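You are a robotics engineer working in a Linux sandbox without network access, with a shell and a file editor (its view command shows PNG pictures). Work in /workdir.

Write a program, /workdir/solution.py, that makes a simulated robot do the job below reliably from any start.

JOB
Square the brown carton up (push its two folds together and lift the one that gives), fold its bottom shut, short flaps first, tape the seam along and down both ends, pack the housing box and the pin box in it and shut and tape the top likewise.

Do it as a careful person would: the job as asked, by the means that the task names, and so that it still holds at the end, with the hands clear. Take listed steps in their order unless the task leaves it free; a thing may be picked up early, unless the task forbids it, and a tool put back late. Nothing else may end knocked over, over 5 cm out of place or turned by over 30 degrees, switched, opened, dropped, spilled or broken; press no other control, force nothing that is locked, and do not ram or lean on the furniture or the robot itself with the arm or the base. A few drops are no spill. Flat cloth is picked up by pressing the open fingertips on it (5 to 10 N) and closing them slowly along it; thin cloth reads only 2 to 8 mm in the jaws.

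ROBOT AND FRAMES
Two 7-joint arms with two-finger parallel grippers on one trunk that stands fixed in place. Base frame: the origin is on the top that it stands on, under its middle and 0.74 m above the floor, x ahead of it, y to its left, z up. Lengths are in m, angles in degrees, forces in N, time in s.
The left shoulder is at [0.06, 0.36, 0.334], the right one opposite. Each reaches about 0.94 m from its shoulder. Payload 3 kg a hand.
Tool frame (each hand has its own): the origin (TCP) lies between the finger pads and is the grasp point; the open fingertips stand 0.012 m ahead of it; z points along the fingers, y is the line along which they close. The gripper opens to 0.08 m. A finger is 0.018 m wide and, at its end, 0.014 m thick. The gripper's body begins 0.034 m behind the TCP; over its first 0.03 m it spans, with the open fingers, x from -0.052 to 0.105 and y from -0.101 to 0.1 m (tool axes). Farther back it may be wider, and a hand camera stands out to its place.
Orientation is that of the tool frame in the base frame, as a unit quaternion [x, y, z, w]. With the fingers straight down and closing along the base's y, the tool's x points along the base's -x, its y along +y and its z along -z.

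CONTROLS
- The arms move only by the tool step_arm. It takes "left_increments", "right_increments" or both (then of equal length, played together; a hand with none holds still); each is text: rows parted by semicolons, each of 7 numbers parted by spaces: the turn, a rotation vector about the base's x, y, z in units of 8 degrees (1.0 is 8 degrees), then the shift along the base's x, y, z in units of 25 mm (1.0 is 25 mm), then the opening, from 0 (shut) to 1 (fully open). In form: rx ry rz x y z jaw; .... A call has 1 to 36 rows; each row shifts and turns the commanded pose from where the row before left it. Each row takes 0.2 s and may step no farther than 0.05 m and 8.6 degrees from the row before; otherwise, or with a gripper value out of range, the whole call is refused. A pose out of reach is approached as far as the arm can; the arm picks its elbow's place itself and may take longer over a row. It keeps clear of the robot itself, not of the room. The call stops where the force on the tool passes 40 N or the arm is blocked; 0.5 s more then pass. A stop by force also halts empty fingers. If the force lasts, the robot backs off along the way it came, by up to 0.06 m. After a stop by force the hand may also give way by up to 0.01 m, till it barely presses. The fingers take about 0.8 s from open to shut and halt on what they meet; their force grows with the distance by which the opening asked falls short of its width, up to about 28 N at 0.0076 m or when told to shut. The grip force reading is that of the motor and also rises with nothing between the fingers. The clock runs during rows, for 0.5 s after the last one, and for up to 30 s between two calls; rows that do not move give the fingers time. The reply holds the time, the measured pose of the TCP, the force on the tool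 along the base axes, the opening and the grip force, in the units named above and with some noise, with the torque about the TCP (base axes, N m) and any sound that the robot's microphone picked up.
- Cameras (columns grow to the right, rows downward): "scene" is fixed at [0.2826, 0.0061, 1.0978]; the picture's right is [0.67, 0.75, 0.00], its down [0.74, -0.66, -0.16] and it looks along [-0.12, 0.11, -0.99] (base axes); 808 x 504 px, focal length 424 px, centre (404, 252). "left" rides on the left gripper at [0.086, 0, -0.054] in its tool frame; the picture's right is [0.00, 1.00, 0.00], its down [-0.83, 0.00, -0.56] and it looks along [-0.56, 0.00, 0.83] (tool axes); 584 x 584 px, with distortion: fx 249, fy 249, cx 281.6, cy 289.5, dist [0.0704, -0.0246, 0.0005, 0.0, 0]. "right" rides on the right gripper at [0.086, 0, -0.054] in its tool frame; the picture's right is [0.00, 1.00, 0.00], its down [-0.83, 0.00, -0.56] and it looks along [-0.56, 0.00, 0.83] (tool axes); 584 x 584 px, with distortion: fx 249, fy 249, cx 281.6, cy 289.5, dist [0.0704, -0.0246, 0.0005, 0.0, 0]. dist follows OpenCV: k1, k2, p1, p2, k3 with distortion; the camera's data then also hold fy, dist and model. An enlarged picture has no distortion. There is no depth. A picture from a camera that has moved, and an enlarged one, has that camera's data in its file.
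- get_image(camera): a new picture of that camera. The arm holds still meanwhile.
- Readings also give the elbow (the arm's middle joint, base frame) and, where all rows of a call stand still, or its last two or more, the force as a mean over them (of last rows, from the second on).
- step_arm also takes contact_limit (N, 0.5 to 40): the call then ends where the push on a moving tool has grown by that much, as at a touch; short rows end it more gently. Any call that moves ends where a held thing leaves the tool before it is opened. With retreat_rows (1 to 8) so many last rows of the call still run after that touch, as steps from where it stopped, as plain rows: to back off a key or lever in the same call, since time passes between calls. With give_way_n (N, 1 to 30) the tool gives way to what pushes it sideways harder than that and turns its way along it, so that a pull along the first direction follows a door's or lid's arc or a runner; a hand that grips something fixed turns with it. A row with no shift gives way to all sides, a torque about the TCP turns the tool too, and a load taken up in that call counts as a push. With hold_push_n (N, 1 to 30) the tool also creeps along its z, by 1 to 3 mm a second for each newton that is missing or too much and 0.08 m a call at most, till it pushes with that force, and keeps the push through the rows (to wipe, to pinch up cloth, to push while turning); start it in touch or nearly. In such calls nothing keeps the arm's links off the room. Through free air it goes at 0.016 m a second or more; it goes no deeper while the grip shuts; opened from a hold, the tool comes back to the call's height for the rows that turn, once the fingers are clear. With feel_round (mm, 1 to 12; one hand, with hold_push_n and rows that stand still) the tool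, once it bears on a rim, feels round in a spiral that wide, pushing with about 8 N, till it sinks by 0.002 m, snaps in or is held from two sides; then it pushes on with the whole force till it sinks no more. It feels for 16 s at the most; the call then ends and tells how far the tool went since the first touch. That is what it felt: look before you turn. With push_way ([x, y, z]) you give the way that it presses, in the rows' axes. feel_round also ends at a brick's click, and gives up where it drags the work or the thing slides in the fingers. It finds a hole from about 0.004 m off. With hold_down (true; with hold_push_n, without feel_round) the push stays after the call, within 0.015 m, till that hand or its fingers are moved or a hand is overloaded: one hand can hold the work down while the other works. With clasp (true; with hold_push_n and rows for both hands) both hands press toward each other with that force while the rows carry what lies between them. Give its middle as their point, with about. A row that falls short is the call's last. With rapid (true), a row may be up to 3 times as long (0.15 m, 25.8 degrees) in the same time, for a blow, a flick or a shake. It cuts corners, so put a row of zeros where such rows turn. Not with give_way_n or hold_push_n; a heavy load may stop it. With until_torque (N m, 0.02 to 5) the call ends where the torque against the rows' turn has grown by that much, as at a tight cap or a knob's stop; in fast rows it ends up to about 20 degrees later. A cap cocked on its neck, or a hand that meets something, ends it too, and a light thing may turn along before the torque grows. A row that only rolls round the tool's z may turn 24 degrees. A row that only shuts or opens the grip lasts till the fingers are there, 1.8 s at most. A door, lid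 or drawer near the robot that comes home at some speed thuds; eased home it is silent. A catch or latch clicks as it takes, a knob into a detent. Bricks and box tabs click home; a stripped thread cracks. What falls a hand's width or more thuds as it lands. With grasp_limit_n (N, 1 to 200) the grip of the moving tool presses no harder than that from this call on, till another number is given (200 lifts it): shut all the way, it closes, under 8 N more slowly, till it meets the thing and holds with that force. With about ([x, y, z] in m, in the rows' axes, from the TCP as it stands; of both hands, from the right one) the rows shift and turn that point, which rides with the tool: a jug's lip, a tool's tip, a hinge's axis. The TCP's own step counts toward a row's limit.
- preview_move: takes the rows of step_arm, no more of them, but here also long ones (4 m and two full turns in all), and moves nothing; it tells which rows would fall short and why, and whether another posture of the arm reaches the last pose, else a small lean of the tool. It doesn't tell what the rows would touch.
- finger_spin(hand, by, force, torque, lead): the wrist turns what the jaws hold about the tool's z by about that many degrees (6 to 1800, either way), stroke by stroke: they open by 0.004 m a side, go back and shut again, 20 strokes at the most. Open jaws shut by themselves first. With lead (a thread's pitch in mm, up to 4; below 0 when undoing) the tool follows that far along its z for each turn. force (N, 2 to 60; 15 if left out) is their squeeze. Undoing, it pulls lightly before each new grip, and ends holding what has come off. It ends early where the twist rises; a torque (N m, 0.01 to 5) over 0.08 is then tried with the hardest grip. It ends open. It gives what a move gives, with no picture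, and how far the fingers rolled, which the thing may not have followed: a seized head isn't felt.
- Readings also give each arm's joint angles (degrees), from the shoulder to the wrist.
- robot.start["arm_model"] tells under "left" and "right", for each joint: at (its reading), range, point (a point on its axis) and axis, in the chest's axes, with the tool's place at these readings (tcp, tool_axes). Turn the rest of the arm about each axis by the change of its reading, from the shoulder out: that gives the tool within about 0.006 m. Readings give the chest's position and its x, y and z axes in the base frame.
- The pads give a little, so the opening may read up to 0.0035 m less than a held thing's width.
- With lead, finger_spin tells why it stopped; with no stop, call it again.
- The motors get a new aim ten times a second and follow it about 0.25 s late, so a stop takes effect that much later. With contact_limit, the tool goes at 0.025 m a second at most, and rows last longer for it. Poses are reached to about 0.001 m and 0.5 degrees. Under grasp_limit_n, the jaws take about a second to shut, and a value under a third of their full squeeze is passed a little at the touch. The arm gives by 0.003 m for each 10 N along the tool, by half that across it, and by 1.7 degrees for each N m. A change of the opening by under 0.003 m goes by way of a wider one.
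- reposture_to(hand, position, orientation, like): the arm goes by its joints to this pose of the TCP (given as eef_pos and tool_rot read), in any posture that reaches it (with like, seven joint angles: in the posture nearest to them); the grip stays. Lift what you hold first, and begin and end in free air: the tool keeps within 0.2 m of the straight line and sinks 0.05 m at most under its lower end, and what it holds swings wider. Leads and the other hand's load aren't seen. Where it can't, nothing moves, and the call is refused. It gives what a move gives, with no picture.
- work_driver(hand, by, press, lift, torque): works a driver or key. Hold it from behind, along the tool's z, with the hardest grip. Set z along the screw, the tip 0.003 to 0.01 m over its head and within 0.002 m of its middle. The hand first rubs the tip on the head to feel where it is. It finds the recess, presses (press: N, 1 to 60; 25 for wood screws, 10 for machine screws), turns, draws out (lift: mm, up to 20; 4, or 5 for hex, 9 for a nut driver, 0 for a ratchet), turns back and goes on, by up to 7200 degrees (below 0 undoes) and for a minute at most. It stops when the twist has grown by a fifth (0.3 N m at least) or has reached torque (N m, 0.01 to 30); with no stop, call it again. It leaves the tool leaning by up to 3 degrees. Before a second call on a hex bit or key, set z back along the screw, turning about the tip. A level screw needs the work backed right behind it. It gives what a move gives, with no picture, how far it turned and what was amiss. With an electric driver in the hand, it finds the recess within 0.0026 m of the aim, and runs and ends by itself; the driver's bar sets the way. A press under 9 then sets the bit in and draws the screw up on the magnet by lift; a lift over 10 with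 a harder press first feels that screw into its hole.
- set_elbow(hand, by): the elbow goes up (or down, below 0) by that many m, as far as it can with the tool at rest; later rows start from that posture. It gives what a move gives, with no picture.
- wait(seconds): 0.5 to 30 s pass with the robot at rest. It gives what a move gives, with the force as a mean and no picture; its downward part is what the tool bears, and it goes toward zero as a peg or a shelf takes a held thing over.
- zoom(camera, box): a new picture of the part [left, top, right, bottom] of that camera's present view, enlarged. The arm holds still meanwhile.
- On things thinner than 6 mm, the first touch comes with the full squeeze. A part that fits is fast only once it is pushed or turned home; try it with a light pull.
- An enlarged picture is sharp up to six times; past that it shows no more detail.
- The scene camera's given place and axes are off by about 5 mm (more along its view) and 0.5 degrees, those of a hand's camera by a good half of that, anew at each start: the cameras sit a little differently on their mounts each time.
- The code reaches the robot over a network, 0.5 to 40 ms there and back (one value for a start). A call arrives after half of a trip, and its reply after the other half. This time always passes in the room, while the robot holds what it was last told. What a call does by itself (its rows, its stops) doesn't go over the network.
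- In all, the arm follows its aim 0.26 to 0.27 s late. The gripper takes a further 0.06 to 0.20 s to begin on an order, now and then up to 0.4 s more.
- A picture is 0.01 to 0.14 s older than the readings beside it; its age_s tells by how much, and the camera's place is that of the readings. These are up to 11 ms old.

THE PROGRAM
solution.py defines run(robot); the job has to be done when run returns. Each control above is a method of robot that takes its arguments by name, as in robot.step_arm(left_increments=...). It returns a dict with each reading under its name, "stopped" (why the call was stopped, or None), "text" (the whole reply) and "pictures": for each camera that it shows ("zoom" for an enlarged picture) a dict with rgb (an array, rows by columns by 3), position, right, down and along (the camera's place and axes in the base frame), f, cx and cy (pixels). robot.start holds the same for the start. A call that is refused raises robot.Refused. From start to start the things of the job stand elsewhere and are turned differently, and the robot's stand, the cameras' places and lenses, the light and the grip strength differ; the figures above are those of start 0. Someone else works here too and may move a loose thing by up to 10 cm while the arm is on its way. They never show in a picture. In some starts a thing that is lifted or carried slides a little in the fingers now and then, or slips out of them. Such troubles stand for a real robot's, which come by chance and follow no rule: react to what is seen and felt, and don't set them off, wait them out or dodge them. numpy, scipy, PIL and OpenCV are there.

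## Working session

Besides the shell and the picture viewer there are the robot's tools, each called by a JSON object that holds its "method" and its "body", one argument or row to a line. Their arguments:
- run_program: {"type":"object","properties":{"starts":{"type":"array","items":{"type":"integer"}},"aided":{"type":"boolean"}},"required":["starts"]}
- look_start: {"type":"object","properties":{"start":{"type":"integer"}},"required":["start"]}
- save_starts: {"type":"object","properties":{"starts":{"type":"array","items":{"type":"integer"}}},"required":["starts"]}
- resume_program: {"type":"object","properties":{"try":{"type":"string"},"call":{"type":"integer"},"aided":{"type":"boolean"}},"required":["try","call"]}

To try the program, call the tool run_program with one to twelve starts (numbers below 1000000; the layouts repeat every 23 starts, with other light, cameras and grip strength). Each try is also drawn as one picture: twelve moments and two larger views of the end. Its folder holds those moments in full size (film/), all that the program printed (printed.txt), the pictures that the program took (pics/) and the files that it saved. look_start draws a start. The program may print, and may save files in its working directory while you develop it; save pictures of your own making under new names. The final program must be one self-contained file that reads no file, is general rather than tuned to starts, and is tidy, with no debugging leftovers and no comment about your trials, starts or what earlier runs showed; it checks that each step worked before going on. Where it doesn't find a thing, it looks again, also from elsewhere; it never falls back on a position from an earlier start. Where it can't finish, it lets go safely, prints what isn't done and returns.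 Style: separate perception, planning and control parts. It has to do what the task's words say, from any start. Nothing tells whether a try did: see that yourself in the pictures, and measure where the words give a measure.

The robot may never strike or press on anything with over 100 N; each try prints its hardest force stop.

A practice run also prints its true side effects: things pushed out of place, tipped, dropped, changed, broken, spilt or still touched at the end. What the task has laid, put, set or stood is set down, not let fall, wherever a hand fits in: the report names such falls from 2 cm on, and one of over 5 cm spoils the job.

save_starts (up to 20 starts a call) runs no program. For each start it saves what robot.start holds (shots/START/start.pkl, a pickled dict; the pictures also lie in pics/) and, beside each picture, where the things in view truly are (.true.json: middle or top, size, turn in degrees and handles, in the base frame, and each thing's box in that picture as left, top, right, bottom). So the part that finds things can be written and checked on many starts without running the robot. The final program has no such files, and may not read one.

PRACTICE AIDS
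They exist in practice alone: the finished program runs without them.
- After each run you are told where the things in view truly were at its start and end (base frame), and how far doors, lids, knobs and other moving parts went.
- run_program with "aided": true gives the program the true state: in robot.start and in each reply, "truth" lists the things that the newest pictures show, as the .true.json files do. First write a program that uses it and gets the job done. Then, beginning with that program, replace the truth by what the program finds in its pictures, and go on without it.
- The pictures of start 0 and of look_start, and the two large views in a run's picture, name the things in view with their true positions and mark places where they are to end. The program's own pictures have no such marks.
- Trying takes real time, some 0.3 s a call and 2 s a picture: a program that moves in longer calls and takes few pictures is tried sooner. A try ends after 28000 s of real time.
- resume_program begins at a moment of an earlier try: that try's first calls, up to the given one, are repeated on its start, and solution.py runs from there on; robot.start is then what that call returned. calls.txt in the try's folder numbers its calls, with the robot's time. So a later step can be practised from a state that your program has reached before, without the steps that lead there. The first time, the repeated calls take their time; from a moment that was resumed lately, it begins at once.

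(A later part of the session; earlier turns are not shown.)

```bash
cd /workdir; cat src/h_job.py | sed -n 330,600p
```

```text
                       + [(raised(end, 0.03), -18, 27, 20), (end, -18, 27, 20)])
            self.bench.put_carton(Carton(WORK_X, 0, 0, UPRIGHT_MIDDLE))
        self.bench.find_carton()

    # ---- the flaps

    def fold_short_flaps(self):
        """Each is folded by the arm from the other side, which has more room there."""
        for arm in (-self.side, self.side):
            flap = "+y" if arm == RIGHT else "-y"
            if self.carton.bends[flap] < 80:
                self.bench.find_carton([flap], arm)
                if self.carton.bends[flap] < FOLDED:
                    self.fold_flap(arm, flap)
                self.crease_flap(arm, flap)

    def fold_long_flaps(self):
        self.fold_short_flaps()
        self.bench.find_carton(LONG_FLAPS)
        for flap in LONG_FLAPS:
            if self.carton.bends[flap] < FOLDED:
                self.fold_flap(-self.side, flap)

    def fold_flap(self, arm, flap):
        """Leads a flap down to level by its edge. It springs half way back."""
        rig, bends = self.rig, np.linspace(self.carton.bends[flap], 90, 19)
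        ways = [[raised(way[0], 0.03), *way] for way in edge_ways(self.carton, flap, bends)]
        _, first, *arc = rig.begin(arm, ways, (CARTON,))
        rig.set_jaws({arm: 0})
        rig.go({arm: [raised(first, 0.006)]}, stride=0.01)
        if not rig.feel(arm, -Z * 0.013, force=2, stride=0.001):
            raise Trouble("the fingertips missed a flap's edge")
        presses = np.interp(bends[1:], (30, 50), (0.0018, 0.0008))      # a steep flap follows only by friction
        arc = [raised(tool, rig.tool(arm)[2, 3] - first[2, 3] - press) for tool, press in zip(arc, presses)]
        if rig.go({arm: arc}, stride=0.004, rest=3, contact_limit=25):
            if flap in LONG_FLAPS:
                self.bench.put_carton(replace(self.carton, bends={**self.carton.bends, **dict.fromkeys(SHORT_FLAPS, 75)}))
            raise Trouble("a flap is in the way of another")
        rig.go({arm: [*arc[:6:-2], raised(arc[7], 0.05)]}, stride=0.008)
        self.bench.put_carton(replace(self.carton, bends={**self.carton.bends, flap: SPRUNG}))
        self.bench.find_carton([flap], arm)
        if self.carton.bends[flap] < FOLDED:
            raise Trouble("a flap did not follow the fingertips")

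    def crease_flap(self, arm, flap):
        """Pinches a short flap against its wall, so that it stays down by itself."""
        rig = self.rig
        way = rig.begin(arm, [[raised(way[0], 0.04), *way] for way in crease_ways(self.carton, flap)], (CARTON,))
        rig.set_jaws({arm: CREASE_JAWS})
        if rig.go({arm: way}, stride=0.005, contact_limit=20):
            raise Trouble("a finger met the carton's rim")
        spring = rig.force(arm)[2]
        for jaws, rest in ((0.05, 3), (0.03, 3), (PINCH, 4), (PINCH, 8), (0.03, 2), (0.05, 2), (CREASE_JAWS, 2)):
            with suppress(Slipped):      # the flap glides along the finger that bends it
                rig.set_jaws({arm: jaws}, rest)
            spring = max(spring, rig.force(arm)[2])
        rig.go({arm: [way[-3], way[-5], raised(way[-5], 0.1)]}, stride=0.008)
        if spring < 1.3:
            raise Trouble("a short flap escaped the pinch")
        self.bench.put_carton(replace(self.carton, bends={**self.carton.bends, flap: CREASED}))

    # ---- the tape

    def tape(self):
        if self.gun_home is not None:
            self.take_gun()
            self.return_gun()
        self.bench.find_carton(LONG_FLAPS)
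        least = min(self.carton.bends[flap] for flap in LONG_FLAPS)
        if least > 80 and self.bench.taped():
            return
        if least < FOLDED:
            self.fold_long_flaps()
        plan = self.bring_to_tape()
        self.hold_shut(plan.holder)
        self.take_gun()
        self.run_tape(plan)
        self.return_gun()
        if not self.bench.taped():
            raise Trouble("the tape does not lie along the seam and down both ends")

    def bring_to_tape(self):
        """Slides the carton to where the arms have most room to tape it, and returns the plan for that."""
        def rating(place):
            plans = [plan_taping(self.room, self.side, replace(place, yaw=place.yaw + by), gun_grip()) for by in (-1.2, 1.2)]
            return min(plan.score if plan else -1 for plan in plans)

        self.rig.rest(self.side)
        goal = max((replace(self.carton, x=x, y=y * self.side, yaw=yaw, shear=0) for x, y, yaw in TAPING_PLACES), key=rating)
        for slack in (1, 0.4):
            self.shift_carton(goal.frame, slack)
            plan = plan_taping(self.room, self.side, self.carton, gun_grip())
            if plan and plan.score > 0:
                return plan
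        raise Trouble("the arms have no room to tape")

    def hold_shut(self, option):
        """The free hand shuts the long flaps and keeps them so. Its fingers close as the flaps' edges near each other."""
        rig, arm = self.rig, -self.side
        _, above, *way = option.way
        rig.travel(arm, option.path[0])
        rig.set_jaws({arm: JAW_SPAN})
        rig.go({arm: [above]}, stride=0.01)
        for tool, (aside, _) in zip(way, hold_spots()):
            rig.jaws[arm] = min(2 * aside / abs(tool[:3, 1] @ self.carton.frame[:3, 0]), JAW_SPAN)
            with suppress(Slipped):
                rig.go({arm: [raised(tool, 0.002)]}, stride=0.003, rest=0, contact_limit=30)
        rig.bear(arm, -Z, HOLD, rest=16, hold_down=True)
        if not -0.008 < rig.tool(arm)[2, 3] - way[-1][2, 3] < 0.003:
            raise Trouble("the long flaps do not shut")

    def back_up(self, way):
        """The free hand presses on the shut carton, so that the gun cannot take that along."""
        rig, arm = self.rig, -self.side
        rig.set_jaws({arm: 0.05})
        rig.go({arm: [raised(way[-1], 0.015)]}, stride=0.01)
        if not rig.feel(arm, -Z * 0.025):
            raise Trouble("the fingertips did not find the carton")
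        rig.bear(arm, -Z, HOLD, rest=12, hold_down=True)

    def release(self, way):
        self.rig.go({-self.side: [raised(way[-1], 0.012), way[0]]}, stride=0.008, exact=False)
        self.rig.rest(-self.side)

    def run_tape(self, plan):
        """Rolls the gun up one end, along the seam and down the other end, and tips it to cut."""
        rig, arm = self.rig, self.side
        legs, along = tape_legs(self.carton, gun_grip()), self.carton.frame[:3, 1]
        push = np.interp(rig.grip(arm), (20, 34), (6, 8.5))      # in a weak grip, a full push twists the gun

        def roll(leg, direction, settle=12, **manner):
            rig.bear(arm, direction, push, rest=settle)
            rig.bear(arm, direction, push, legs[leg], **{"rest": 1, "stride": 0.003, "swing": 2, **manner})

        @contextmanager
        def unrolling(rips):
            before = len(rig.sounds)
            yield
            if len(rig.sounds) < before + rips or "snap" in rig.sounds[before:]:
                raise Trouble("the tape does not come off the roll as it should")

        rig.travel(arm, plan.gun.path[0])
        rig.go({arm: legs["near"]}, stride=0.005)
        with unrolling(2):
            self.meet_wall(-along)
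            roll("up", -along)
        with unrolling(1):
            rig.play({arm: legs["over"]}, stride=0.003)
            roll("lock", -Z)
        self.bench.put_carton(self.carton.shut)
        self.release(plan.holder.way)
        with unrolling(6):
            roll("along", -Z, stride=0.004)
        rig.travel(-arm, plan.backstop.path[0])
        self.back_up(plan.backstop.way)
        roll("end", -Z)
        rig.play({arm: legs["round"]}, stride=0.003)
        legs = self.tack()
        roll("down", along, settle=2, stride=0.002)
        roll("cut", along, rest=6, swing=1.5)
        if self.tape_runs():
            raise Trouble("the tape was not cut")
        rig.play({arm: legs["away"]}, stride=0.005)
        with suppress(Blocked):
            self.release(plan.backstop.way)

    def tack(self):
        """Presses the roller on the last wall till the tape takes, and returns the legs that lead on from there.

        A weak grip lets the gun twist before that. The hand makes up for it as far as its arm has room.
        """
        rig, arm, along = self.rig, self.side, self.carton.frame[:3, 1]
        spare = next((twist for twist in range(15, 4, -1)
                      if rig.onward(arm, [tape_legs(self.carton, gun_grip(twist + 1))["down"]], (CARTON,))), 4)
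        runs = [tape_legs(self.carton, gun_grip(twist), LAST_SLOPE - max(twist - spare, 0)) for twist in range(19)]
        heard, taken = len(rig.sounds), 0
        self.meet_wall(along)
        for before, legs in zip(runs, runs[1:]):
            rig.play({arm: [before["down"][0], legs["down"][0]]}, rest=2)
            taken += "rip" in rig.sounds[heard:]
            if taken > 3 or -rig.force(arm) @ along > 5.5:
                break
        return legs

    def meet_wall(self, direction):
        if not self.rig.feel(self.side, direction * 0.025):
            raise Trouble("the roller found no wall")

    def tape_runs(self):
        """Whether tape joins the gun to the carton: it rips as it comes off the roll, and snaps as it parts."""
        return self.rig.sounds[-1:] == ["rip"]

    def break_off(self):
        """Draws the gun away till its tape parts, while the free hand holds the carton, and puts it back."""
        rig, arm, carton = self.rig, self.side, self.carton
        roller = carry_points(np.linalg.inv(carton.frame) @ rig.tool(arm) @ np.linalg.inv(gun_grip()), ROLLER)
        outward = np.sign(roller[1]) * Y
        if np.all(np.abs(roller) < (WIDTH / 2, LENGTH / 2 + 0.05, carton.top + 0.04)):
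            rig.shift(arm, outward * 0.012 + Z * 0.012, stride=0.004, exact=False)
        if self.tape_runs():
            with suppress(Trouble):
                if rig.tool(-arm)[2, 3] > carton.top + 0.04:
                    self.back_up(rig.begin(-arm, backstop_ways(carton) + hold_ways(carton), (CARTON,)))
                rig.bear(-arm, -Z, HOLD, hold_down=True)
            pulls = [[moved(rig.tool(arm), TEAR * pull / np.linalg.norm(pull))] for pull in (Z + X, Z, Z + outward, Z + X + outward)]
            rig.go({arm: rig.onward(arm, pulls, (CARTON,)) or pulls[0]}, stride=0.005, exact=False)
        if rig.tool(-arm)[2, 3] < carton.top + 0.06:
            rig.shift(-arm, Z * 0.07, stride=0.006, exact=False)
        rig.rest(-arm)
        self.return_gun()

    def holds_gun(self):
        return self.gun_home is not None and GUN not in self.room.blocks and 0.012 < self.rig.opening(self.side) < 0.045

    def free_gun(self):
        """Looks at the gun, and slides it a little if it lies too near the arm's foot to be gripped."""
        rig, arm, touch = self.rig, self.side, (GUN, "table")
        for _ in range(3):
            frame = self.bench.look_at(arm, GUN)
            if best_score(self.room, arm, [gun_way(frame)], touch) > 0.12:
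                return frame
            outward = frame[:2, 3] - (SHOULDER[0], -arm * SHOULDER[1])
            spots = [moved(frame, np.r_[outward / np.linalg.norm(outward) * by, 0]) for by in (0.015, 0.022, 0.029, 0.04, 0.06, 0.09)]
            spot = next((spot for spot in spots if best_score(self.room, arm, [gun_way(spot)], touch) > 0.3), None)
            if spot is None:
                break
            presses = [press_pose(*ROLL[:2], 2 * GUN_HALF_THICKNESS, yaw, lean, X) for yaw in (0, 90, 180) for lean in (15, 35)]
            way = rig.begin(arm, [drag_way(press, [frame, spot], 0.03) for press in presses], touch)
            rig.set_jaws({arm: 0})
            self.drag(arm, way, force=8)
            self.bench.put(GUN, spot)
        raise Trouble("the tape gun is out of reach")

    def take_gun(self):
        if self.holds_gun():
            return
        rig, arm, frame = self.rig, self.side, self.free_gun()
        above, pick = rig.begin(arm, [gun_way(frame)], (GUN, "table"))
        rig.set_jaws({arm: 0.06})
        if rig.go({arm: [raised(pick, 0.005)]}, stride=0.005, contact_limit=6):
            raise Trouble("a finger met something beside the tape gun's handle")
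        if not rig.feel(arm, -Z * 0.013, force=3, stride=0.001):
            raise Trouble("the hand did not come down on the tape gun's handle")
        rig.set_jaws({arm: 0}, rest=8)
        if not 0.017 < rig.opening(arm) < 0.025:
            raise Trouble("the fingers missed the tape gun's handle")
        if self.gun_home is None:
            self.gun_home = frame
        self.room.blocks.pop(GUN)
        self.room.loads[arm] = gun_load(gun_grip())
        rig.go({arm: [above]}, stride=0.01, exact=False)

    def return_gun(self):
        rig, arm = self.rig, self.side
        _, home = rig.begin(arm, [gun_way(self.gun_home)], ("table",))
        self.set_down(arm, [raised(home, HOVER)])
        rig.set_jaws({arm: 0.06}, rest=6)
        self.room.loads[arm] = NO_LOAD
        self.bench.put(GUN, self.gun_home)
        self.gun_home = None
        rig.shift(arm, Z * 0.05)
        rig.rest(arm)


def run(robot):
    Job(robot).do()
```

```bash
cd /workdir; cat src/f_control.py src/d_plan.py
```

```text
# ======================================================================================
# Control
# ======================================================================================

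class Rig:
    """The robot's controls in terms of poses. It keeps the arms of its room up to date."""

    def __init__(self, robot):
        self.robot, self.readings, self.sounds = robot, {}, []
        self.room = Room({})
        self._note(robot.start)
        self.jaws = dict.fromkeys(ARM_NAME, JAW_SPAN)
        self.corrections = {}            # of the hands' cameras

    def _note(self, reply):
        self.readings.update(reply)
        self.room.joints.update({arm: np.array(self._read(arm, "joint angles")) for arm in ARM_NAME})
        for line in reply.get("text", "").splitlines():
            if line.startswith("heard"):
                self.sounds += re.findall("rip|snap", line)
        return reply

    def _read(self, arm, name):
        return self.readings[f"{ARM_NAME[arm]}_{name}"]

    def _judge(self, reply, exact=True):
        """Whether a call has ended at a touch that was asked for. Other stops are troubles."""
        stop = self._note(reply)["stopped"]
        if stop and "held thing left" in stop:
            raise Slipped("a thing slipped out of the fingers")
        if stop and "as much as was asked" not in stop:
            raise Blocked(stop)
        if exact and "out of reach" in reply["text"]:
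            raise Blocked("an arm fell short of its aim")
        return bool(stop)

    def tool(self, arm):
        return pose(self._read(arm, "eef_pos"), Rotation.from_quat(self._read(arm, "tool_rot")).as_matrix())

    def force(self, arm):
        return np.array(self._read(arm, "contact_force"))

    def opening(self, arm):
        return self._read(arm, "opening")

    def grip(self, arm):
        return self._read(arm, "grasp_force")

    def view(self, arm=None):
        """A new view from a hand's camera, or from the scene camera."""
        camera = ARM_NAME.get(arm, "scene")
        picture = self._note(self.robot.get_image(camera=camera))["pictures"][camera]
        return View(picture, self.room.blockers(arm), self.corrections.get(arm, pose()))

    def play(self, ways, stride=0.02, swing=5, rest=1, exact=True, **manner):
        """Shifts and turns each hand as its way does, from wherever it is aimed now."""
        rows = {arm: [] for arm in ways}
        for leg in range(max(map(len, ways.values())) - 1):
            ends = {arm: [way[min(leg + i, len(way) - 1)] for i in (0, 1)] for arm, way in ways.items()}
            count = max(steps_between(*pair, stride, swing) for pair in ends.values())
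            for arm, pair in ends.items():
                shift, spin = difference(*pair)
                rows[arm] += [np.r_[spin / 8, shift / 0.025] / count] * count
        for arm in ways:
            rows[arm] = [" ".join(f"{value:.5f}" for value in (*row, self.jaws[arm] / JAW_SPAN))
                         for row in rows[arm] + [np.zeros(6)] * rest]
        for first in range(0, max(map(len, rows.values())), 36):
            increments = {f"{ARM_NAME[arm]}_increments": "; ".join(rows[arm][first:first + 36]) for arm in ways}
            try:
                if self._judge(self.robot.step_arm(**increments, **manner), exact):
                    return True
            except self.robot.Refused as refusal:
                raise Blocked(f"a move was refused: {refusal}") from refusal
        return False

    def go(self, ways, **manner):
        """Leads each hand from where it is through the poses of its way."""
        return self.play({arm: [self.tool(arm), *way] for arm, way in ways.items()}, **manner)

    def shift(self, arm, by, **manner):
        return self.go({arm: [moved(self.tool(arm), by)]}, **manner)

    def feel(self, arm, by, force=2.5, stride=0.002):
        """Creeps along a shift till the tool touches something; tells whether it has."""
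        return self.shift(arm, by, stride=stride, contact_limit=force)

    def bear(self, arm, direction, force, way=None, rest=8, **manner):
        """Pushes in a direction with a steady force, at rest or along a way."""
        self.play({arm: way or [self.tool(arm)]}, rest=rest, hold_push_n=force,
                  push_way=[float(value) for value in direction], **manner)

    def set_jaws(self, jaws, rest=4):
        self.jaws.update(jaws)
        self.go({arm: [] for arm in jaws}, rest=rest)

    def travel(self, arm, goal):
        """Takes an arm to a posture, round whatever is in the way."""
        for attempt in range(10):
            for corner in route(self.room, arm, goal, seed=attempt) or ():
                if not self._swing(arm, corner, 20 if attempt else 55):
                    break
            there = steps_between(self.tool(arm), tool_pose(arm, goal), 0.02, 5) == 1
            if np.abs(self.room.joints[arm] - goal).max() < (25 if there else 12):
                return
        raise Blocked(f"the {ARM_NAME[arm]} arm found no way")

    def _swing(self, arm, goal, most):
        """A straight joint move in pieces; tells whether the arm has kept to it.

        Where a piece is refused, the tool alone is led a little on.
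        """
        start = self.room.joints[arm]
        for joints in np.linspace(start, goal, int(np.ceil((np.abs(goal - start).max() - 0.3) / most)) + 1)[1:]:
            tool = tool_pose(arm, joints)
            try:
                self._judge(self.robot.reposture_to(
                    hand=ARM_NAME[arm], position=tool[:3, 3].tolist(), like=joints.tolist(),
                    orientation=Rotation.from_matrix(tool[:3, :3]).as_quat().tolist()))
            except self.robot.Refused:
                line = np.linspace(self.room.joints[arm], joints, 6)[1:]
                self.go({arm: [tool_pose(arm, q) for q in line if np.abs(q - self.room.joints[arm]).max() <= 20]}, exact=False)
                return False
            if np.abs(self.room.joints[arm] - joints).max() > 20:
                return False
        return True

    def begin(self, arm, ways, touch=()):
        """Takes an arm to the beginning of the best of the ways, and returns that way."""
        found = [option for way in ways for option in options(self.room, arm, way, touch)]
        for option in ranked(self.room, arm, found)[:4]:
            if route(self.room, arm, option.path[0]):
                self.travel(arm, option.path[0])
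                return option.way
        raise Blocked(f"the {ARM_NAME[arm]} arm cannot get at it")

    def onward(self, arm, ways, touch):
        """The best of the ways for an arm to go on from where it is, or None."""
        here, starts = self.tool(arm), self.room.joints[arm][None]
        found = ranked(self.room, arm, [option for way in ways for option in options(self.room, arm, [here, *way], touch, starts)])
        return found[0].way[1:] if found else None

    def begin_both(self, ways, touch):
        """Likewise for both arms, each with its own list of ways."""
        pair = paired(self.room, ways, touch)
        if not pair:
            raise Blocked("the arms cannot both get at it")
        self.rest(list(pair)[1])
        for arm, option in pair.items():
            self.travel(arm, option.path[0])
        return {arm: option.way for arm, option in pair.items()}

    def rest(self, *arms):
        for arm in arms:
            self.travel(arm, REST)
# ======================================================================================
# Planning: room to move
# ======================================================================================

ARM_GAP = 0.022                          # the robot keeps its arms this far apart
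FOOT_GAP = 0.016                         # and this far from their feet, though not what they hold
SHOULDER_GAP, BULGE_GAP = 0.012, 0.028   # and a wrist, and the forearm's bulge, this far from the shoulder
FINE = (0.008, 2.5)                      # shift and turn between the poses at which a way is tried


@dataclass
class Block:
    """A box that the arms keep clear of."""
    frame: np.ndarray
    half: np.ndarray

    @classmethod
    def around(cls, frame, points):
        low, high = np.min(points, 0), np.max(points, 0)
        return cls(frame @ pose((low + high) / 2), (high - low) / 2)

    def gaps(self, centres, radii):
        beyond = np.abs((centres - self.frame[:3, 3]) @ self.frame[:3, :3]) - self.half
        return np.linalg.norm(np.maximum(beyond, 0), axis=-1) + np.minimum(beyond.max(-1), 0) - radii


def sphere_gap(centres, radii, others, other_radii):
    squares = ((centres ** 2).sum(-1)[..., None] + (others ** 2).sum(-1)[..., None, :]
               - 2 * centres @ others.swapaxes(-1, -2))
    return (np.sqrt(np.maximum(squares, 0)) - radii[:, None] - other_radii).min((-1, -2))


@dataclass
class Room:
    """Where the arms are, what they hold and what stands about."""
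    joints: dict
    loads: dict = field(default_factory=lambda: {LEFT: NO_LOAD, RIGHT: NO_LOAD})
    blocks: dict = field(default_factory=dict)

    def with_arm(self, arm, joints):
        """The same room with an arm in another posture, or in several at once."""
        return replace(self, joints={**self.joints, arm: joints})

    def blockers(self, camera):
        """Spheres (x, y, z, radius) of all that may stand in a camera's view."""
        spheres = [BASE_SPHERES + (0, 0, 0, FOOT_GAP), POST_SPHERES[POST_SPHERES[:, 2] < 0.9]]
        for arm, joints in self.joints.items():
            own = np.column_stack(arm_spheres(arm, joints, self.loads[arm]))
            spheres.append(np.delete(own, [HAND + 5, HAND + 6], 0) if camera == arm else own)
        return np.vstack(spheres) + (0, 0, 0, 0.006)

    def clearance(self, arm, joints, touch=()):
        """The least gap in each posture. The hand and its load may touch what `touch` names."""
        centres, radii = arm_spheres(arm, joints, self.loads[arm])

        def part(first, last=None):
            return centres[..., first:last, :], radii[first:last]

        def limbs(name):
            return part(0, HAND if name in touch else None)

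        low, low_radii = limbs("table")
        index = np.arange(len(radii))
        foot_margin = FOOT_GAP * (index < LOAD)
        shoulder_margin = np.where(index <= WRIST, BULGE_GAP, SHOULDER_GAP) * (index < LOAD)
        other, other_radii = arm_spheres(-arm, np.atleast_2d(self.joints[-arm]), self.loads[-arm])
        other_radii = np.tile(other_radii + ARM_GAP * (np.arange(len(other_radii)) < LOAD), len(other))
        gaps = [(low[..., 2] - low_radii).min(-1),
                sphere_gap(*part(2), POST_SPHERES[:, :3], POST_SPHERES[:, 3]),
                sphere_gap(centres[..., ELBOW:, :], (radii + foot_margin)[ELBOW:], BASE_SPHERES[:, :3], BASE_SPHERES[:, 3]),
                sphere_gap(centres[..., WRIST - 2:, :], (radii + shoulder_margin)[WRIST - 2:], *part(0, WEB)),
                sphere_gap(*part(HAND), *part(WEB, ELBOW)),
                sphere_gap(*part(HAND), *part(FORE, WRIST)),
                sphere_gap(centres, radii - ARM_GAP * (index >= LOAD), other.reshape(-1, 3), other_radii)]
        gaps += [block.gaps(*limbs(name)).min(-1) for name, blocks in self.blocks.items() for block in blocks]
        return np.min(gaps, 0)


@dataclass
class Option:
    """One way, followed from one posture. A score of 1 is roomy, below 0 it cannot be done."""
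    score: float
    way: list
    path: np.ndarray


def options(room, arm, way, touch=(), starts=None, spacing=12):
    """Rates a way for every posture that it can begin in."""
    if starts is None:
        starts = postures(arm, way[0], spacing)
        starts = starts[room.clearance(arm, starts, touch) > -0.005] if len(starts) else starts
    if not len(starts):
        return []
    paths, errors = follow(arm, starts, subdivide(way, *FINE))
    samples = paths[:, ::-3]
    dexterity = np.linalg.svd(Chain(samples).jacobian(), compute_uv=False)[..., -1].min(1)
    scores = np.min([joint_margin(paths).min(1) / 16, room.clearance(arm, samples, touch).min(1) / 0.03,
                     (dexterity - 0.005) / 0.025, 1.5 - errors / 0.004], 0)
    return sorted((Option(score, way, path) for score, path in zip(scores, paths)), key=lambda o: -o.score)


def best_score(room, arm, ways, touch):
    return max((option.score for way in ways for option in options(room, arm, way, touch)), default=-1)


def ranked(room, arm, found):
    """Workable options, the roomy ones that begin near the present posture first."""
    def merit(option):
        return min(option.score, 0.9) - 0.0008 * np.abs(option.path[0] - room.joints[arm]).sum()
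    return sorted((option for option in found if option.score > 0), key=merit, reverse=True)


def paired(room, ways, touch):
    """The best option of each arm's ways, which both go together till the shorter one ends, or None."""
    legs = min(len(choice[0]) for choice in ways.values())
    common = {arm: len(subdivide(choice[0][:legs], *FINE)) for arm, choice in ways.items()}

    def score(pair):
        left, right = (pair[arm].path[common[arm] - 1::-10] for arm in (LEFT, RIGHT))
        gaps = room.with_arm(RIGHT, right).clearance(LEFT, left, touch)
        return min(0.9, gaps.min() / 0.03, *(option.score for option in pair.values()))

    found = [ranked(room, arm, [option for way in choice for option in
                                options(room.with_arm(-arm, REST), arm, way, touch, spacing=8)])[:8]
             for arm, choice in ways.items()]
    best = max((dict(zip(ways, pair)) for pair in itertools.product(*found)), key=score, default=None)
    return best if best and score(best) > 0 else None


def route(room, arm, goal, seed=0):
    """Postures that lead to the goal in straight joint moves, with all the room there is, or None."""
    for margin in (0.03, 0.018, 0.01, 0.005):
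        if path := _grow_trees(room, arm, goal, margin, np.random.default_rng(seed)):
            return path
    return None


def _grow_trees(room, arm, goal, margin, random):
    """Grows a random tree from each end till they see each other, and cuts the path's corners."""
    ends = np.array([room.joints[arm], goal])
    end_gaps = room.clearance(arm, ends) - 0.003

    def free_part(a, b):
        """The postures on the line from a to b, as far as they are clear, and whether that is all."""
        line = np.linspace(a, b, int(np.abs(a - b).max() / 2.5) + 2)
        away = np.maximum(np.abs(line[:, None] - ends).max(-1) - 4, 0)
        clear = room.clearance(arm, line) >= np.minimum(margin, (end_gaps + 0.0008 * away).min(1))
        return (line, True) if clear.all() else (line[:max(clear.argmin() - 1, 0)], False)

    def extend(tree, lure):
        branch = tree[np.linalg.norm(np.array([branch[-1] for branch in tree]) - lure, axis=1).argmin()]
        line, whole = free_part(branch[-1], lure)
        if len(line) < 2:
            return None, False
        tree.append(branch + [line[-1]])
        return tree[-1], whole

    if free_part(*ends)[1]:
        return [goal]
    trees = [[[ends[0]]], [[ends[1]]]]
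    for i in range(1200):
        own, other = trees[i % 2], trees[1 - i % 2]
        lure = own[random.integers(len(own))][-1] + random.normal(0, random.uniform(5, 35), 7)
        branch, _ = extend(own, np.clip(lure, JOINT_LOW + 5, JOINT_HIGH - 5))
        reply, met = extend(other, branch[-1]) if branch else (None, False)
        if met:
            path = (branch + reply[-2::-1])[::-1 if i % 2 else 1]
            for _ in range(80):
                first, last = np.sort(random.integers(0, len(path), 2))
                if last > first + 1 and free_part(path[first], path[last])[1]:
                    path = path[:first + 1] + path[last:]
            return path[1:]
    return None
```

```bash
cd /workdir; cat src/c_see.py src/b_shapes.py
```

```text
# ======================================================================================
# Perception
# ======================================================================================

# Colour: hue range (degrees, in the plane of log red/green and log blue/green), least tint,
# and whether its patches are convex.
COLOURS = {"brown": (-72, -35, 0.26, False), "red": (-25, 15, 0.33, False), "gun": (-68, 15, 0.22, False),
           "green": (170, 225, 0.2, True), "blue": (90, 135, 0.24, True)}


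def tint_of(rgb):
    """Each pixel's colour as a complex number, with the picture's grey at zero."""
    light = np.log(cv2.GaussianBlur(rgb.astype(np.float32), (0, 0), 0.8) + 6)
    tint = light[..., 0] - light[..., 1] + 1j * (light[..., 2] - light[..., 1])
    pale = tint[(rgb[..., 1] > 50) & (rgb.max(-1) < 245) & (np.abs(tint + 0.07j) < 0.22)]
    if len(pale) < 500:
        return tint
    grey = np.median(pale.real) + 1j * np.percentile(pale.imag, 75)
    return tint - pale[np.argsort(np.abs(pale - grey))[:len(pale) // 3]].mean()


class View:
    """A picture, its camera, and the spheres of the robot that may hide things in it."""

    def __init__(self, picture, blockers, correction=np.eye(4)):
        self.rgb = np.asarray(picture["rgb"])
        self.tint = tint_of(self.rgb)
        self.frame = pose(picture["position"], np.column_stack([picture[k] for k in ("right", "down", "along")])) @ correction
        self.focal = vec(picture["f"], picture.get("fy", picture["f"]))
        self.centre = vec(picture["cx"], picture["cy"])
        self.lens = picture.get("dist", (0, 0, 0, 0, 0))
        self.blockers = blockers
        self._masks, self._distances = {}, {}

    def _plane(self, points):
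        local = (points - self.frame[:3, 3]) @ self.frame[:3, :3]
        return local[..., :2] / np.maximum(local[..., 2:], 1e-3)

    def pixels(self, points):
        plane = self._plane(points)
        r2 = np.minimum((plane ** 2).sum(-1, keepdims=True), 3.0)
        k1, k2, p1, p2, k3 = self.lens
        skew = vec(p2, p1)
        plane = plane * (1 + r2 * (k1 + r2 * (k2 + r2 * k3)) + 2 * (plane @ skew)[..., None]) + r2 * skew
        return self.centre + self.focal * plane

    def read(self, image, points):
        """An image's values where the points appear."""
        columns, rows = np.moveaxis(self.pixels(points), -1, 0)
        return map_coordinates(image, [rows, columns], order=1, mode="nearest")

    def framed(self, points):
        pixels = self.pixels(points)
        return np.all((pixels > 4) & (pixels < vec(*self.rgb.shape[1::-1]) - 5), -1)

    def shows(self, points):
        """Which of the points lie in the picture with no part of the robot before them."""
        rays, centres = points - self.frame[:3, 3], self.blockers[:, :3] - self.frame[:3, 3]
        nearest = np.clip(rays @ centres.T / (rays ** 2).sum(1)[:, None], 0, 1)
        misses = np.linalg.norm(rays[:, None] * nearest[..., None] - centres, axis=-1) > self.blockers[:, 3]
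        return self.framed(points) & misses.all(1)

    def mask(self, colour):
        if colour not in self._masks:
            low, high, least, convex = COLOURS[colour]
            hue = (np.degrees(np.angle(self.tint)) - low) % 360
            raw = ((hue < high - low) & (np.abs(self.tint) > least)).astype(np.uint8)
            raw = cv2.morphologyEx(raw, cv2.MORPH_CLOSE, np.ones((5, 5), np.uint8))
            filled = np.zeros_like(raw)
            for contour in cv2.findContours(raw, cv2.RETR_EXTERNAL, cv2.CHAIN_APPROX_SIMPLE)[0]:
                if cv2.contourArea(contour) > 20:
                    cv2.fillPoly(filled, [cv2.convexHull(contour) if convex else contour], 1)
            self._masks[colour] = filled
        return self._masks[colour]

    def edge_distance(self, colour, points):
        """How many pixels the points lie outside the colour's patches (negative inside)."""
        if colour not in self._distances:
            mask = self.mask(colour)
            inside, outside = (cv2.distanceTransform(m, cv2.DIST_L2, cv2.DIST_MASK_PRECISE) for m in (mask, 1 - mask))
            signed = np.clip(np.where(mask > 0, 0.5 - inside, outside - 0.5), -500, 500)
            self._distances[colour] = cv2.GaussianBlur(signed, (0, 0), 1.0)
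        return self.read(self._distances[colour], points)

    def outline(self, solids):
        """Points on the solids' common outline, as weights of their corners."""
        flat = [(self._plane(solid) * self.focal).astype(np.float32) for solid in solids]
        rings = [cv2.convexHull(points, returnPoints=False)[:, 0] for points in flat]
        firsts = np.cumsum([0] + [len(solid) for solid in solids])
        weights = []
        for solid, points, ring, first in zip(solids, flat, rings, firsts):
            others = [p[r] for p, r in zip(flat, rings) if p is not points]
            for a, b in zip(ring, np.roll(ring, -1)):
                edge = points[b] - points[a]
                outward = vec(edge[1], -edge[0]) / (np.linalg.norm(edge) + 1e-9)
                count = int(min(np.linalg.norm(edge) / 5, 50) + 0.5)
                for part in (np.arange(count) + 0.5) / max(count, 1):
                    probe = self._plane(solid[a] * (1 - part) + solid[b] * part) * self.focal + 2.5 * outward
                    if all(cv2.pointPolygonTest(other, tuple(probe), False) < 0 for other in others):
                        weights.append(np.zeros(firsts[-1]))
                        weights[-1][[first + a, first + b]] = 1 - part, part
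        return np.reshape(weights, (-1, firsts[-1]))

    def patches(self, colour, height, least_area):
        """The colour's patches, taken to lie at a height: corners (x, y) of each, largest first."""
        cell = 0.004
        grid = np.stack([*np.mgrid[-0.3:0.8:cell, -0.95:0.95:cell]], -1)
        points = np.dstack([grid, np.full(grid.shape[:2], height)])
        top_view = (self.read(self.mask(colour), points) * self.framed(points)).astype(np.uint8)
        contours = cv2.findContours(top_view, cv2.RETR_EXTERNAL, cv2.CHAIN_APPROX_SIMPLE)[0]
        large = [c for c in contours if cv2.contourArea(c) * cell ** 2 > least_area]
        return [grid[c[:, 0, 1], c[:, 0, 0]].astype(np.float32) for c in sorted(large, key=cv2.contourArea)[::-1]]


@dataclass
class Match:
    values: np.ndarray
    agreement: float                     # share of the visible outline that lies on the colour's edge
    visible: float                       # share of the outline that is in view
    stray: float = 1.0                   # share of the visible outline that lies far from that edge
    size: np.ndarray = None              # of a box, as it lies

    def good(self, agreement=0.7, visible=0.6):
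        return self.agreement >= agreement and self.visible >= visible


def fit(views, colour, shape_of, guess, spread, reach=20):
    """Lays a shape's outline on the edge of a colour, by robust Gauss-Newton steps.

    shape_of(values, view) gives the solids, and `spread` tells how far each value may be
    from its guess. Edges farther than about `reach` pixels don't draw the outline.
    """
    guess, spread = np.array(guess, float), np.array(spread, float)
    values = guess.copy()
    for scale in np.r_[np.geomspace(reach, 1.2, 12), 1.2, 1.2]:
        chosen, total = [], 0
        for view in views:
            solids = shape_of(values, view)
            weights = view.outline(solids)
            chosen.append(weights[view.shows(weights @ np.vstack(solids))])
            total += len(weights)

        def misses(trial):
            return np.concatenate([view.edge_distance(colour, weights @ np.vstack(shape_of(trial, view)))
                                   for view, weights in zip(views, chosen)])

        now = misses(values)
        if len(now) < 12:
            return Match(values, 0.0, 0.0)
        slopes = np.column_stack([(misses(values + 0.01 * step) - now) / 0.01 for step in np.diag(spread)])
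        now = now - np.clip(np.median(now), 0, 2)        # blur makes a colour's patch a little small
        trust = 1 / (scale * 1.5 * (1 + (now / scale / 1.5) ** 2)) ** 2
        values = values - spread * np.linalg.solve(slopes.T @ (slopes * trust[:, None]) + np.eye(len(guess)),
                                                   slopes.T @ (trust * now) + (values - guess) / spread)
    return Match(values, np.mean(np.abs(now) < 2.5), len(now) / total, np.mean(np.abs(now) > 8))


def rectangle_of(patch):
    """Middle (x, y) of a patch and the direction of its long side."""
    (x, y), (a, b), angle = cv2.minAreaRect(patch)
    return vec(x, y, angle if a > b else angle + 90)


def placed(frame, solids):
    return [carry_points(frame, solid) for solid in solids]


def fit_on_table(view, colour, solids, guesses, height=0.0):
    """The best match (x, y, yaw) of a rigid shape, tried from each guess."""
    def shape_of(values, _):
        return placed(moved(flat_pose(*values), Z * height), solids)
    matches = [fit([view], colour, shape_of, guess, (0.04, 0.04, 20)) for guess in guesses]
    return max(matches, key=lambda m: m.agreement * min(m.visible, 0.5), default=Match(np.zeros(3), 0.0, 0.0))


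def find_box(view, colour, size, floor=0.0):
    patches = view.patches(colour, floor + size[2], 0.3 * size[0] * size[1])[:3]
    return replace(fit_on_table(view, colour, box_shape(size), [rectangle_of(patch) for patch in patches], floor), size=size)


def find_gun(view):
    """Takes each red patch for the roll's hub and swings the handle round it."""
    along_handle = np.linspace(HANDLE.mean(0) - X * 0.06, HANDLE.mean(0) + X * 0.06, 12)
    guesses = []
    for patch in view.patches("red", 2 * GUN_HALF_THICKNESS, 0.0015)[:4]:
        hub = rectangle_of(patch)[:2]
        trials = [vec(*(hub - (turn(Z, yaw) @ ROLL)[:2]), yaw) for yaw in range(0, 360, 4)]
        hits = [view.read(view.mask("red"), carry_points(flat_pose(*t), along_handle) + Z * 0.04).mean() for t in trials]
        if max(hits) > 0.3:
            guesses.append(trials[np.argmax(hits)])
    return fit_on_table(view, "gun", gun_shape(), guesses, GUN_HALF_THICKNESS)


def find_flat_carton(view):
    """The flat carton's middle, and the yaw at which its length runs along y."""
    guesses = []
    for patch in view.patches("brown", 2 * BOARD, 0.04)[:2]:
        x, y, yaw = rectangle_of(patch)
        guesses += [(x, y + shift, wrap(yaw, 90)) for shift in (0, -0.05, 0.05)]
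    return fit_on_table(view, "brown", placed(pose(-Y * WIDTH / 2), tube_shape(2, LEFT)), guesses)


def giving_side(view, frame):
    """The side of the fold that gives: the slits in the flat carton's upper layer lie off it."""
    def darkest(side):
        band = np.array([[(x, -side * (LENGTH - WIDTH) / 2 + dy, 3 * BOARD) for dy in np.arange(-0.014, 0.015, 0.001)]
                         for x in np.r_[0.065:0.125:0.01, -0.125:-0.065:0.01]])
        band = carry_points(frame, band)
        shades = view.read(view.rgb[..., 0], band[view.shows(band[:, 14])]).astype(float)
        return np.median(shades.min(1) / (np.median(shades, 1) + 1)) if len(shades) else 1.0
    return min((LEFT, RIGHT), key=darkest)


def find_leaflet(views):
    """Sweeps a leaning sheet through the views till its small brown drawings coincide.

    Returns the sheet's frame and the span along it in which it may stand, or None.
    """
    def drawings(view):
        _, labels, stats, _ = cv2.connectedComponentsWithStats(view.mask("brown"))
        return (stats[:, cv2.CC_STAT_AREA] < 3000)[labels].astype(np.uint8)

    def shared(frame):
        points = carry_points(frame, sheet)
        return sheet[np.all([view.read(mask, points) * view.framed(points) for view, mask in zip(views, masks)], 0), 1]

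    masks = [drawings(view) for view in views]
    sheet = np.array([(0, y, z) for y in np.arange(-0.5, 0.5, 0.008) for z in np.arange(0.03, 0.26, 0.012)])
    frames = [flat_pose(x, 0, yaw) @ pose(rotation=turn(Y, LEAFLET_LEAN))
              for x in np.arange(0.3, 0.6, 0.006) for yaw in range(-24, 25, 2)]
    frame = max(frames, key=lambda f: len(shared(f)))
    found = shared(frame)
    if len(found) < 60:
        return None
    first, last = np.percentile(found, (3, 97))
    return frame, last + 0.02 - LEAFLET_WIDTH, first - 0.02 + LEAFLET_WIDTH


def brown_shifts(view, place):
    """Shifts that lead from a place to itself and to the middle of each large brown patch at its height."""
    return [np.zeros(2)] + [rectangle_of(patch)[:2] - place[:2] for patch in view.patches("brown", place[2], 0.02)[:2]]


def first_good(matches):
    """The first of the matches that leaves no doubt, or else the best one."""
    seen = []
    for match in matches:
        if match.good(0.85):
            return match
        seen.append(match)
    return max(seen, key=lambda match: match.agreement * min(match.visible, 0.6))


def fit_tube(view, frame, side, opening):
    """The carton on its long wall, near a frame: values x, y, yaw and how far it is open."""
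    def shape_of(values, _):
        return placed(flat_pose(*values[:3]), tube_shape(values[3], side))
    middle = carry_points(frame, tube_shape(opening, side)[0].mean(0))
    return first_good(fit([view], "brown", shape_of, (*frame[:2, 3] + shift, yaw_of(frame), guess), (0.04, 0.04, 15, 10), 40)
                      for shift in brown_shifts(view, middle) for guess in dict.fromkeys((opening, 2, 20, 50, 90)))


def fit_carton(view, guess, doubts=()):
    """The standing carton near a guess, and how well it matches. `doubts` are flaps that may be bent otherwise."""
    def carton_of(values):
        return Carton(*values[:3], guess.middle, values[3], dict(zip(guess.bends, values[4:])))

    def match_with(shift, bends):
        return fit([view], "brown", lambda values, _: carton_of(values).shape(),
                   [*vec(guess.x, guess.y) + shift, guess.yaw, guess.shear, *bends.values()],
                   [0.04, 0.04, 15, 3 if max(bends.values()) > 80 else 10, *(6 if 10 < b < 80 else 1 for b in bends.values())], 40)

    states = [guess.bends] + [{**guess.bends, flap: bend} for flap in doubts
                              for bend in ((0, 22, SPRUNG) if flap in LONG_FLAPS else (0, SPRUNG)) if abs(bend - guess.bends[flap]) > 12]
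    if doubts == LONG_FLAPS:
        states += [{**guess.bends, **dict.fromkeys(doubts, bend)} for bend in (SPRUNG, 90)]
    match = first_good(max((match_with(shift, bends) for bends in states), key=lambda m: m.agreement - 2 * m.stray)
                       for shift in brown_shifts(view, vec(guess.x, guess.y, guess.top)))
    return carton_of(match.values), match


def camera_correction(view, seen, true):
    """The shift and tilt of a camera, in its own frame, which share the move of a place from `seen` to `true`."""
    seen, true = carry_points(np.linalg.inv(view.frame), [seen, true])
    half = (true - seen) / 2
    return pose(half, turn(np.cross(seen, half) / (seen @ seen), np.degrees(1)))


def tape_share(view, carton, places, across):
    """The share of places on the carton whose colour differs from the bare board on both sides."""
    points = carry_points(carton.frame, [[vec(*place) + X * x for x in (-across, 0, across)] for place in places])
    points = points[view.shows(points.reshape(-1, 3)).reshape(-1, 3).all(1)]
    if len(points) < len(places) / 2:
        return 0.0
    tint = view.read(cv2.blur(view.tint.real, (5, 5)), points) + 1j * view.read(cv2.blur(view.tint.imag, (5, 5)), points)
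    return np.mean(np.abs(tint[:, ::2] - tint[:, 1:2]).min(1) > 0.065)


def seam_taped(view, carton):
    return tape_share(view, carton, [(0, y, carton.top) for y in np.linspace(-0.105, 0.105, 15)], 0.05) > 0.9


def end_taped(view, carton, end):
    places = [(0, end * (LENGTH / 2 + BOARD), carton.top - depth) for depth in np.linspace(0.018, 0.04, 10)]
    return tape_share(view, carton, places, 0.05) > 0.75
# ======================================================================================
# The things' shapes: each is a list of convex solids, given by their corners
# ======================================================================================

GUN, CARTON = "tape gun", "carton"

LENGTH, WIDTH, BOARD, FLAP = 0.24, 0.17, 0.004, 0.086      # the carton, between its hinges
SHORT_HINGE, LONG_HINGE = 0.047, 0.0505                     # from the walls' middle
OPEN_END, SHUT_END = LONG_HINGE + FLAP, LONG_HINGE + BOARD
UPRIGHT_MIDDLE = SHUT_END - 0.002                           # the shut bottom gives a little
SHORT_FLAPS, LONG_FLAPS = ("+y", "-y"), ("+x", "-x")
SPRUNG, CREASED = 46, 95                                    # where a flap rests once folded level, and once pinched
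FOLDED = 35                                                 # a flap bent less than this has not been down

BOX_SIZE = {"housing box": vec(0.125, 0.054, 0.03), "pin box": vec(0.085, 0.056, 0.04)}
BOX_COLOUR = {"housing box": "blue", "pin box": "green"}

LEAFLET_WIDTH, LEAFLET_HEIGHT, LEAFLET_LEAN = 0.42, 0.3, 28

# The gun's frame: x toward its nose, z up as it lies, the origin at half its thickness.
GUN_HALF_THICKNESS = 0.029
ROLLER, ROLLER_RADIUS = vec(0.1415, -0.049, 0), 0.012
ROLL, ROLL_RADIUS = vec(0.0375, 0.011, 0), 0.0535
HANDLE = cuboid((-0.152, -0.026, -0.015), (-0.018, -0.004, 0.015))
GUN_SPHERES = np.array([[x, -0.015, 0, 0.02] for x in (-0.135, -0.1, -0.07)]
                       + [[*ROLL + 0.028 * vec(cos(a), sin(a), 0), 0.031] for a in range(0, 360, 60)]
                       + [[0.1, -0.03, 0, 0.03], [*ROLLER, 0.025]])


def tube_section(opening):
    """Hinges (y, z) of the carton on its long wall: near fold, foot, far fold, shoulder."""
    rise = WIDTH * vec(cos(opening), sin(opening))
    near, foot = vec(-LENGTH / 2, BOARD), vec(LENGTH / 2, BOARD)
    return np.array([near, foot, foot + rise, near + rise])


def tube_shape(opening, side):
    """The carton on its long wall, with the fold that gives on the given side."""
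    hinges, slant = tube_section(opening), vec(sin(opening), -cos(opening)) / 4
    outward = BOARD * np.array([(0, -1), slant, (0, 1), -slant])
    corners = np.vstack([hinges + outward, np.roll(hinges, -1, 0) + outward])
    return [np.array([[x, side * y, z] for x in (-OPEN_END, OPEN_END) for y, z in corners])]


@dataclass
class Carton:
    """The carton on end. Its seam runs along its y, and `bends` are those of the upper flaps."""
    x: float
    y: float
    yaw: float
    middle: float                        # height of the walls' middle
    shear: float = 0.0
    bends: dict = field(default_factory=lambda: dict.fromkeys(SHORT_FLAPS + LONG_FLAPS, 0.0))

    @property
    def frame(self):
        return flat_pose(self.x, self.y, self.yaw)

    @property
    def top(self):
        return self.middle + SHUT_END

    @property
    def shut(self):
        return replace(self, bends=dict.fromkeys(self.bends, 90.0))

    def hinge(self, flap):
        """A flap's hinge in the carton's frame: x runs along it, y points into the carton."""
        sign, across = (1 if flap[0] == "+" else -1), turn(Z, self.shear) @ X
        if flap in SHORT_FLAPS:
            return pose(sign * Y * LENGTH / 2 + Z * (self.middle + SHORT_HINGE), axes(Z, -sign * across))
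        return pose(sign * across * WIDTH / 2 + Z * (self.middle + LONG_HINGE), axes(Z, sign * Y))

    def boards(self):
        """The four walls, then the four upper flaps: each as a frame and its corners in that frame."""
        walls, flaps = [], []
        for flap, bend in self.bends.items():
            hinge = self.frame @ self.hinge(flap)
            half = (WIDTH if flap in SHORT_FLAPS else LENGTH) / 2
            walls.append((hinge, cuboid((-half, -BOARD, -hinge[2, 3]), (half, 0, 0))))
            flaps.append((hinge @ pose(rotation=turn(X, -bend)), cuboid((0.002 - half, -BOARD, 0), (half - 0.002, 0, FLAP))))
        return walls + flaps

    def shape(self):
        solids = [carry_points(*board) for board in self.boards()]
        return [np.vstack(solids[:4])] + solids[4:]


def box_shape(size):
    return [cuboid(size * (-0.5, -0.5, 0), size * (0.5, 0.5, 1))]


def gun_shape():
    rim = [ROLL + ROLL_RADIUS * vec(cos(a), sin(a), 0) + Z * z for a in range(0, 360, 15) for z in (-0.024, 0.024)]
    return [HANDLE, np.array(rim)]
```

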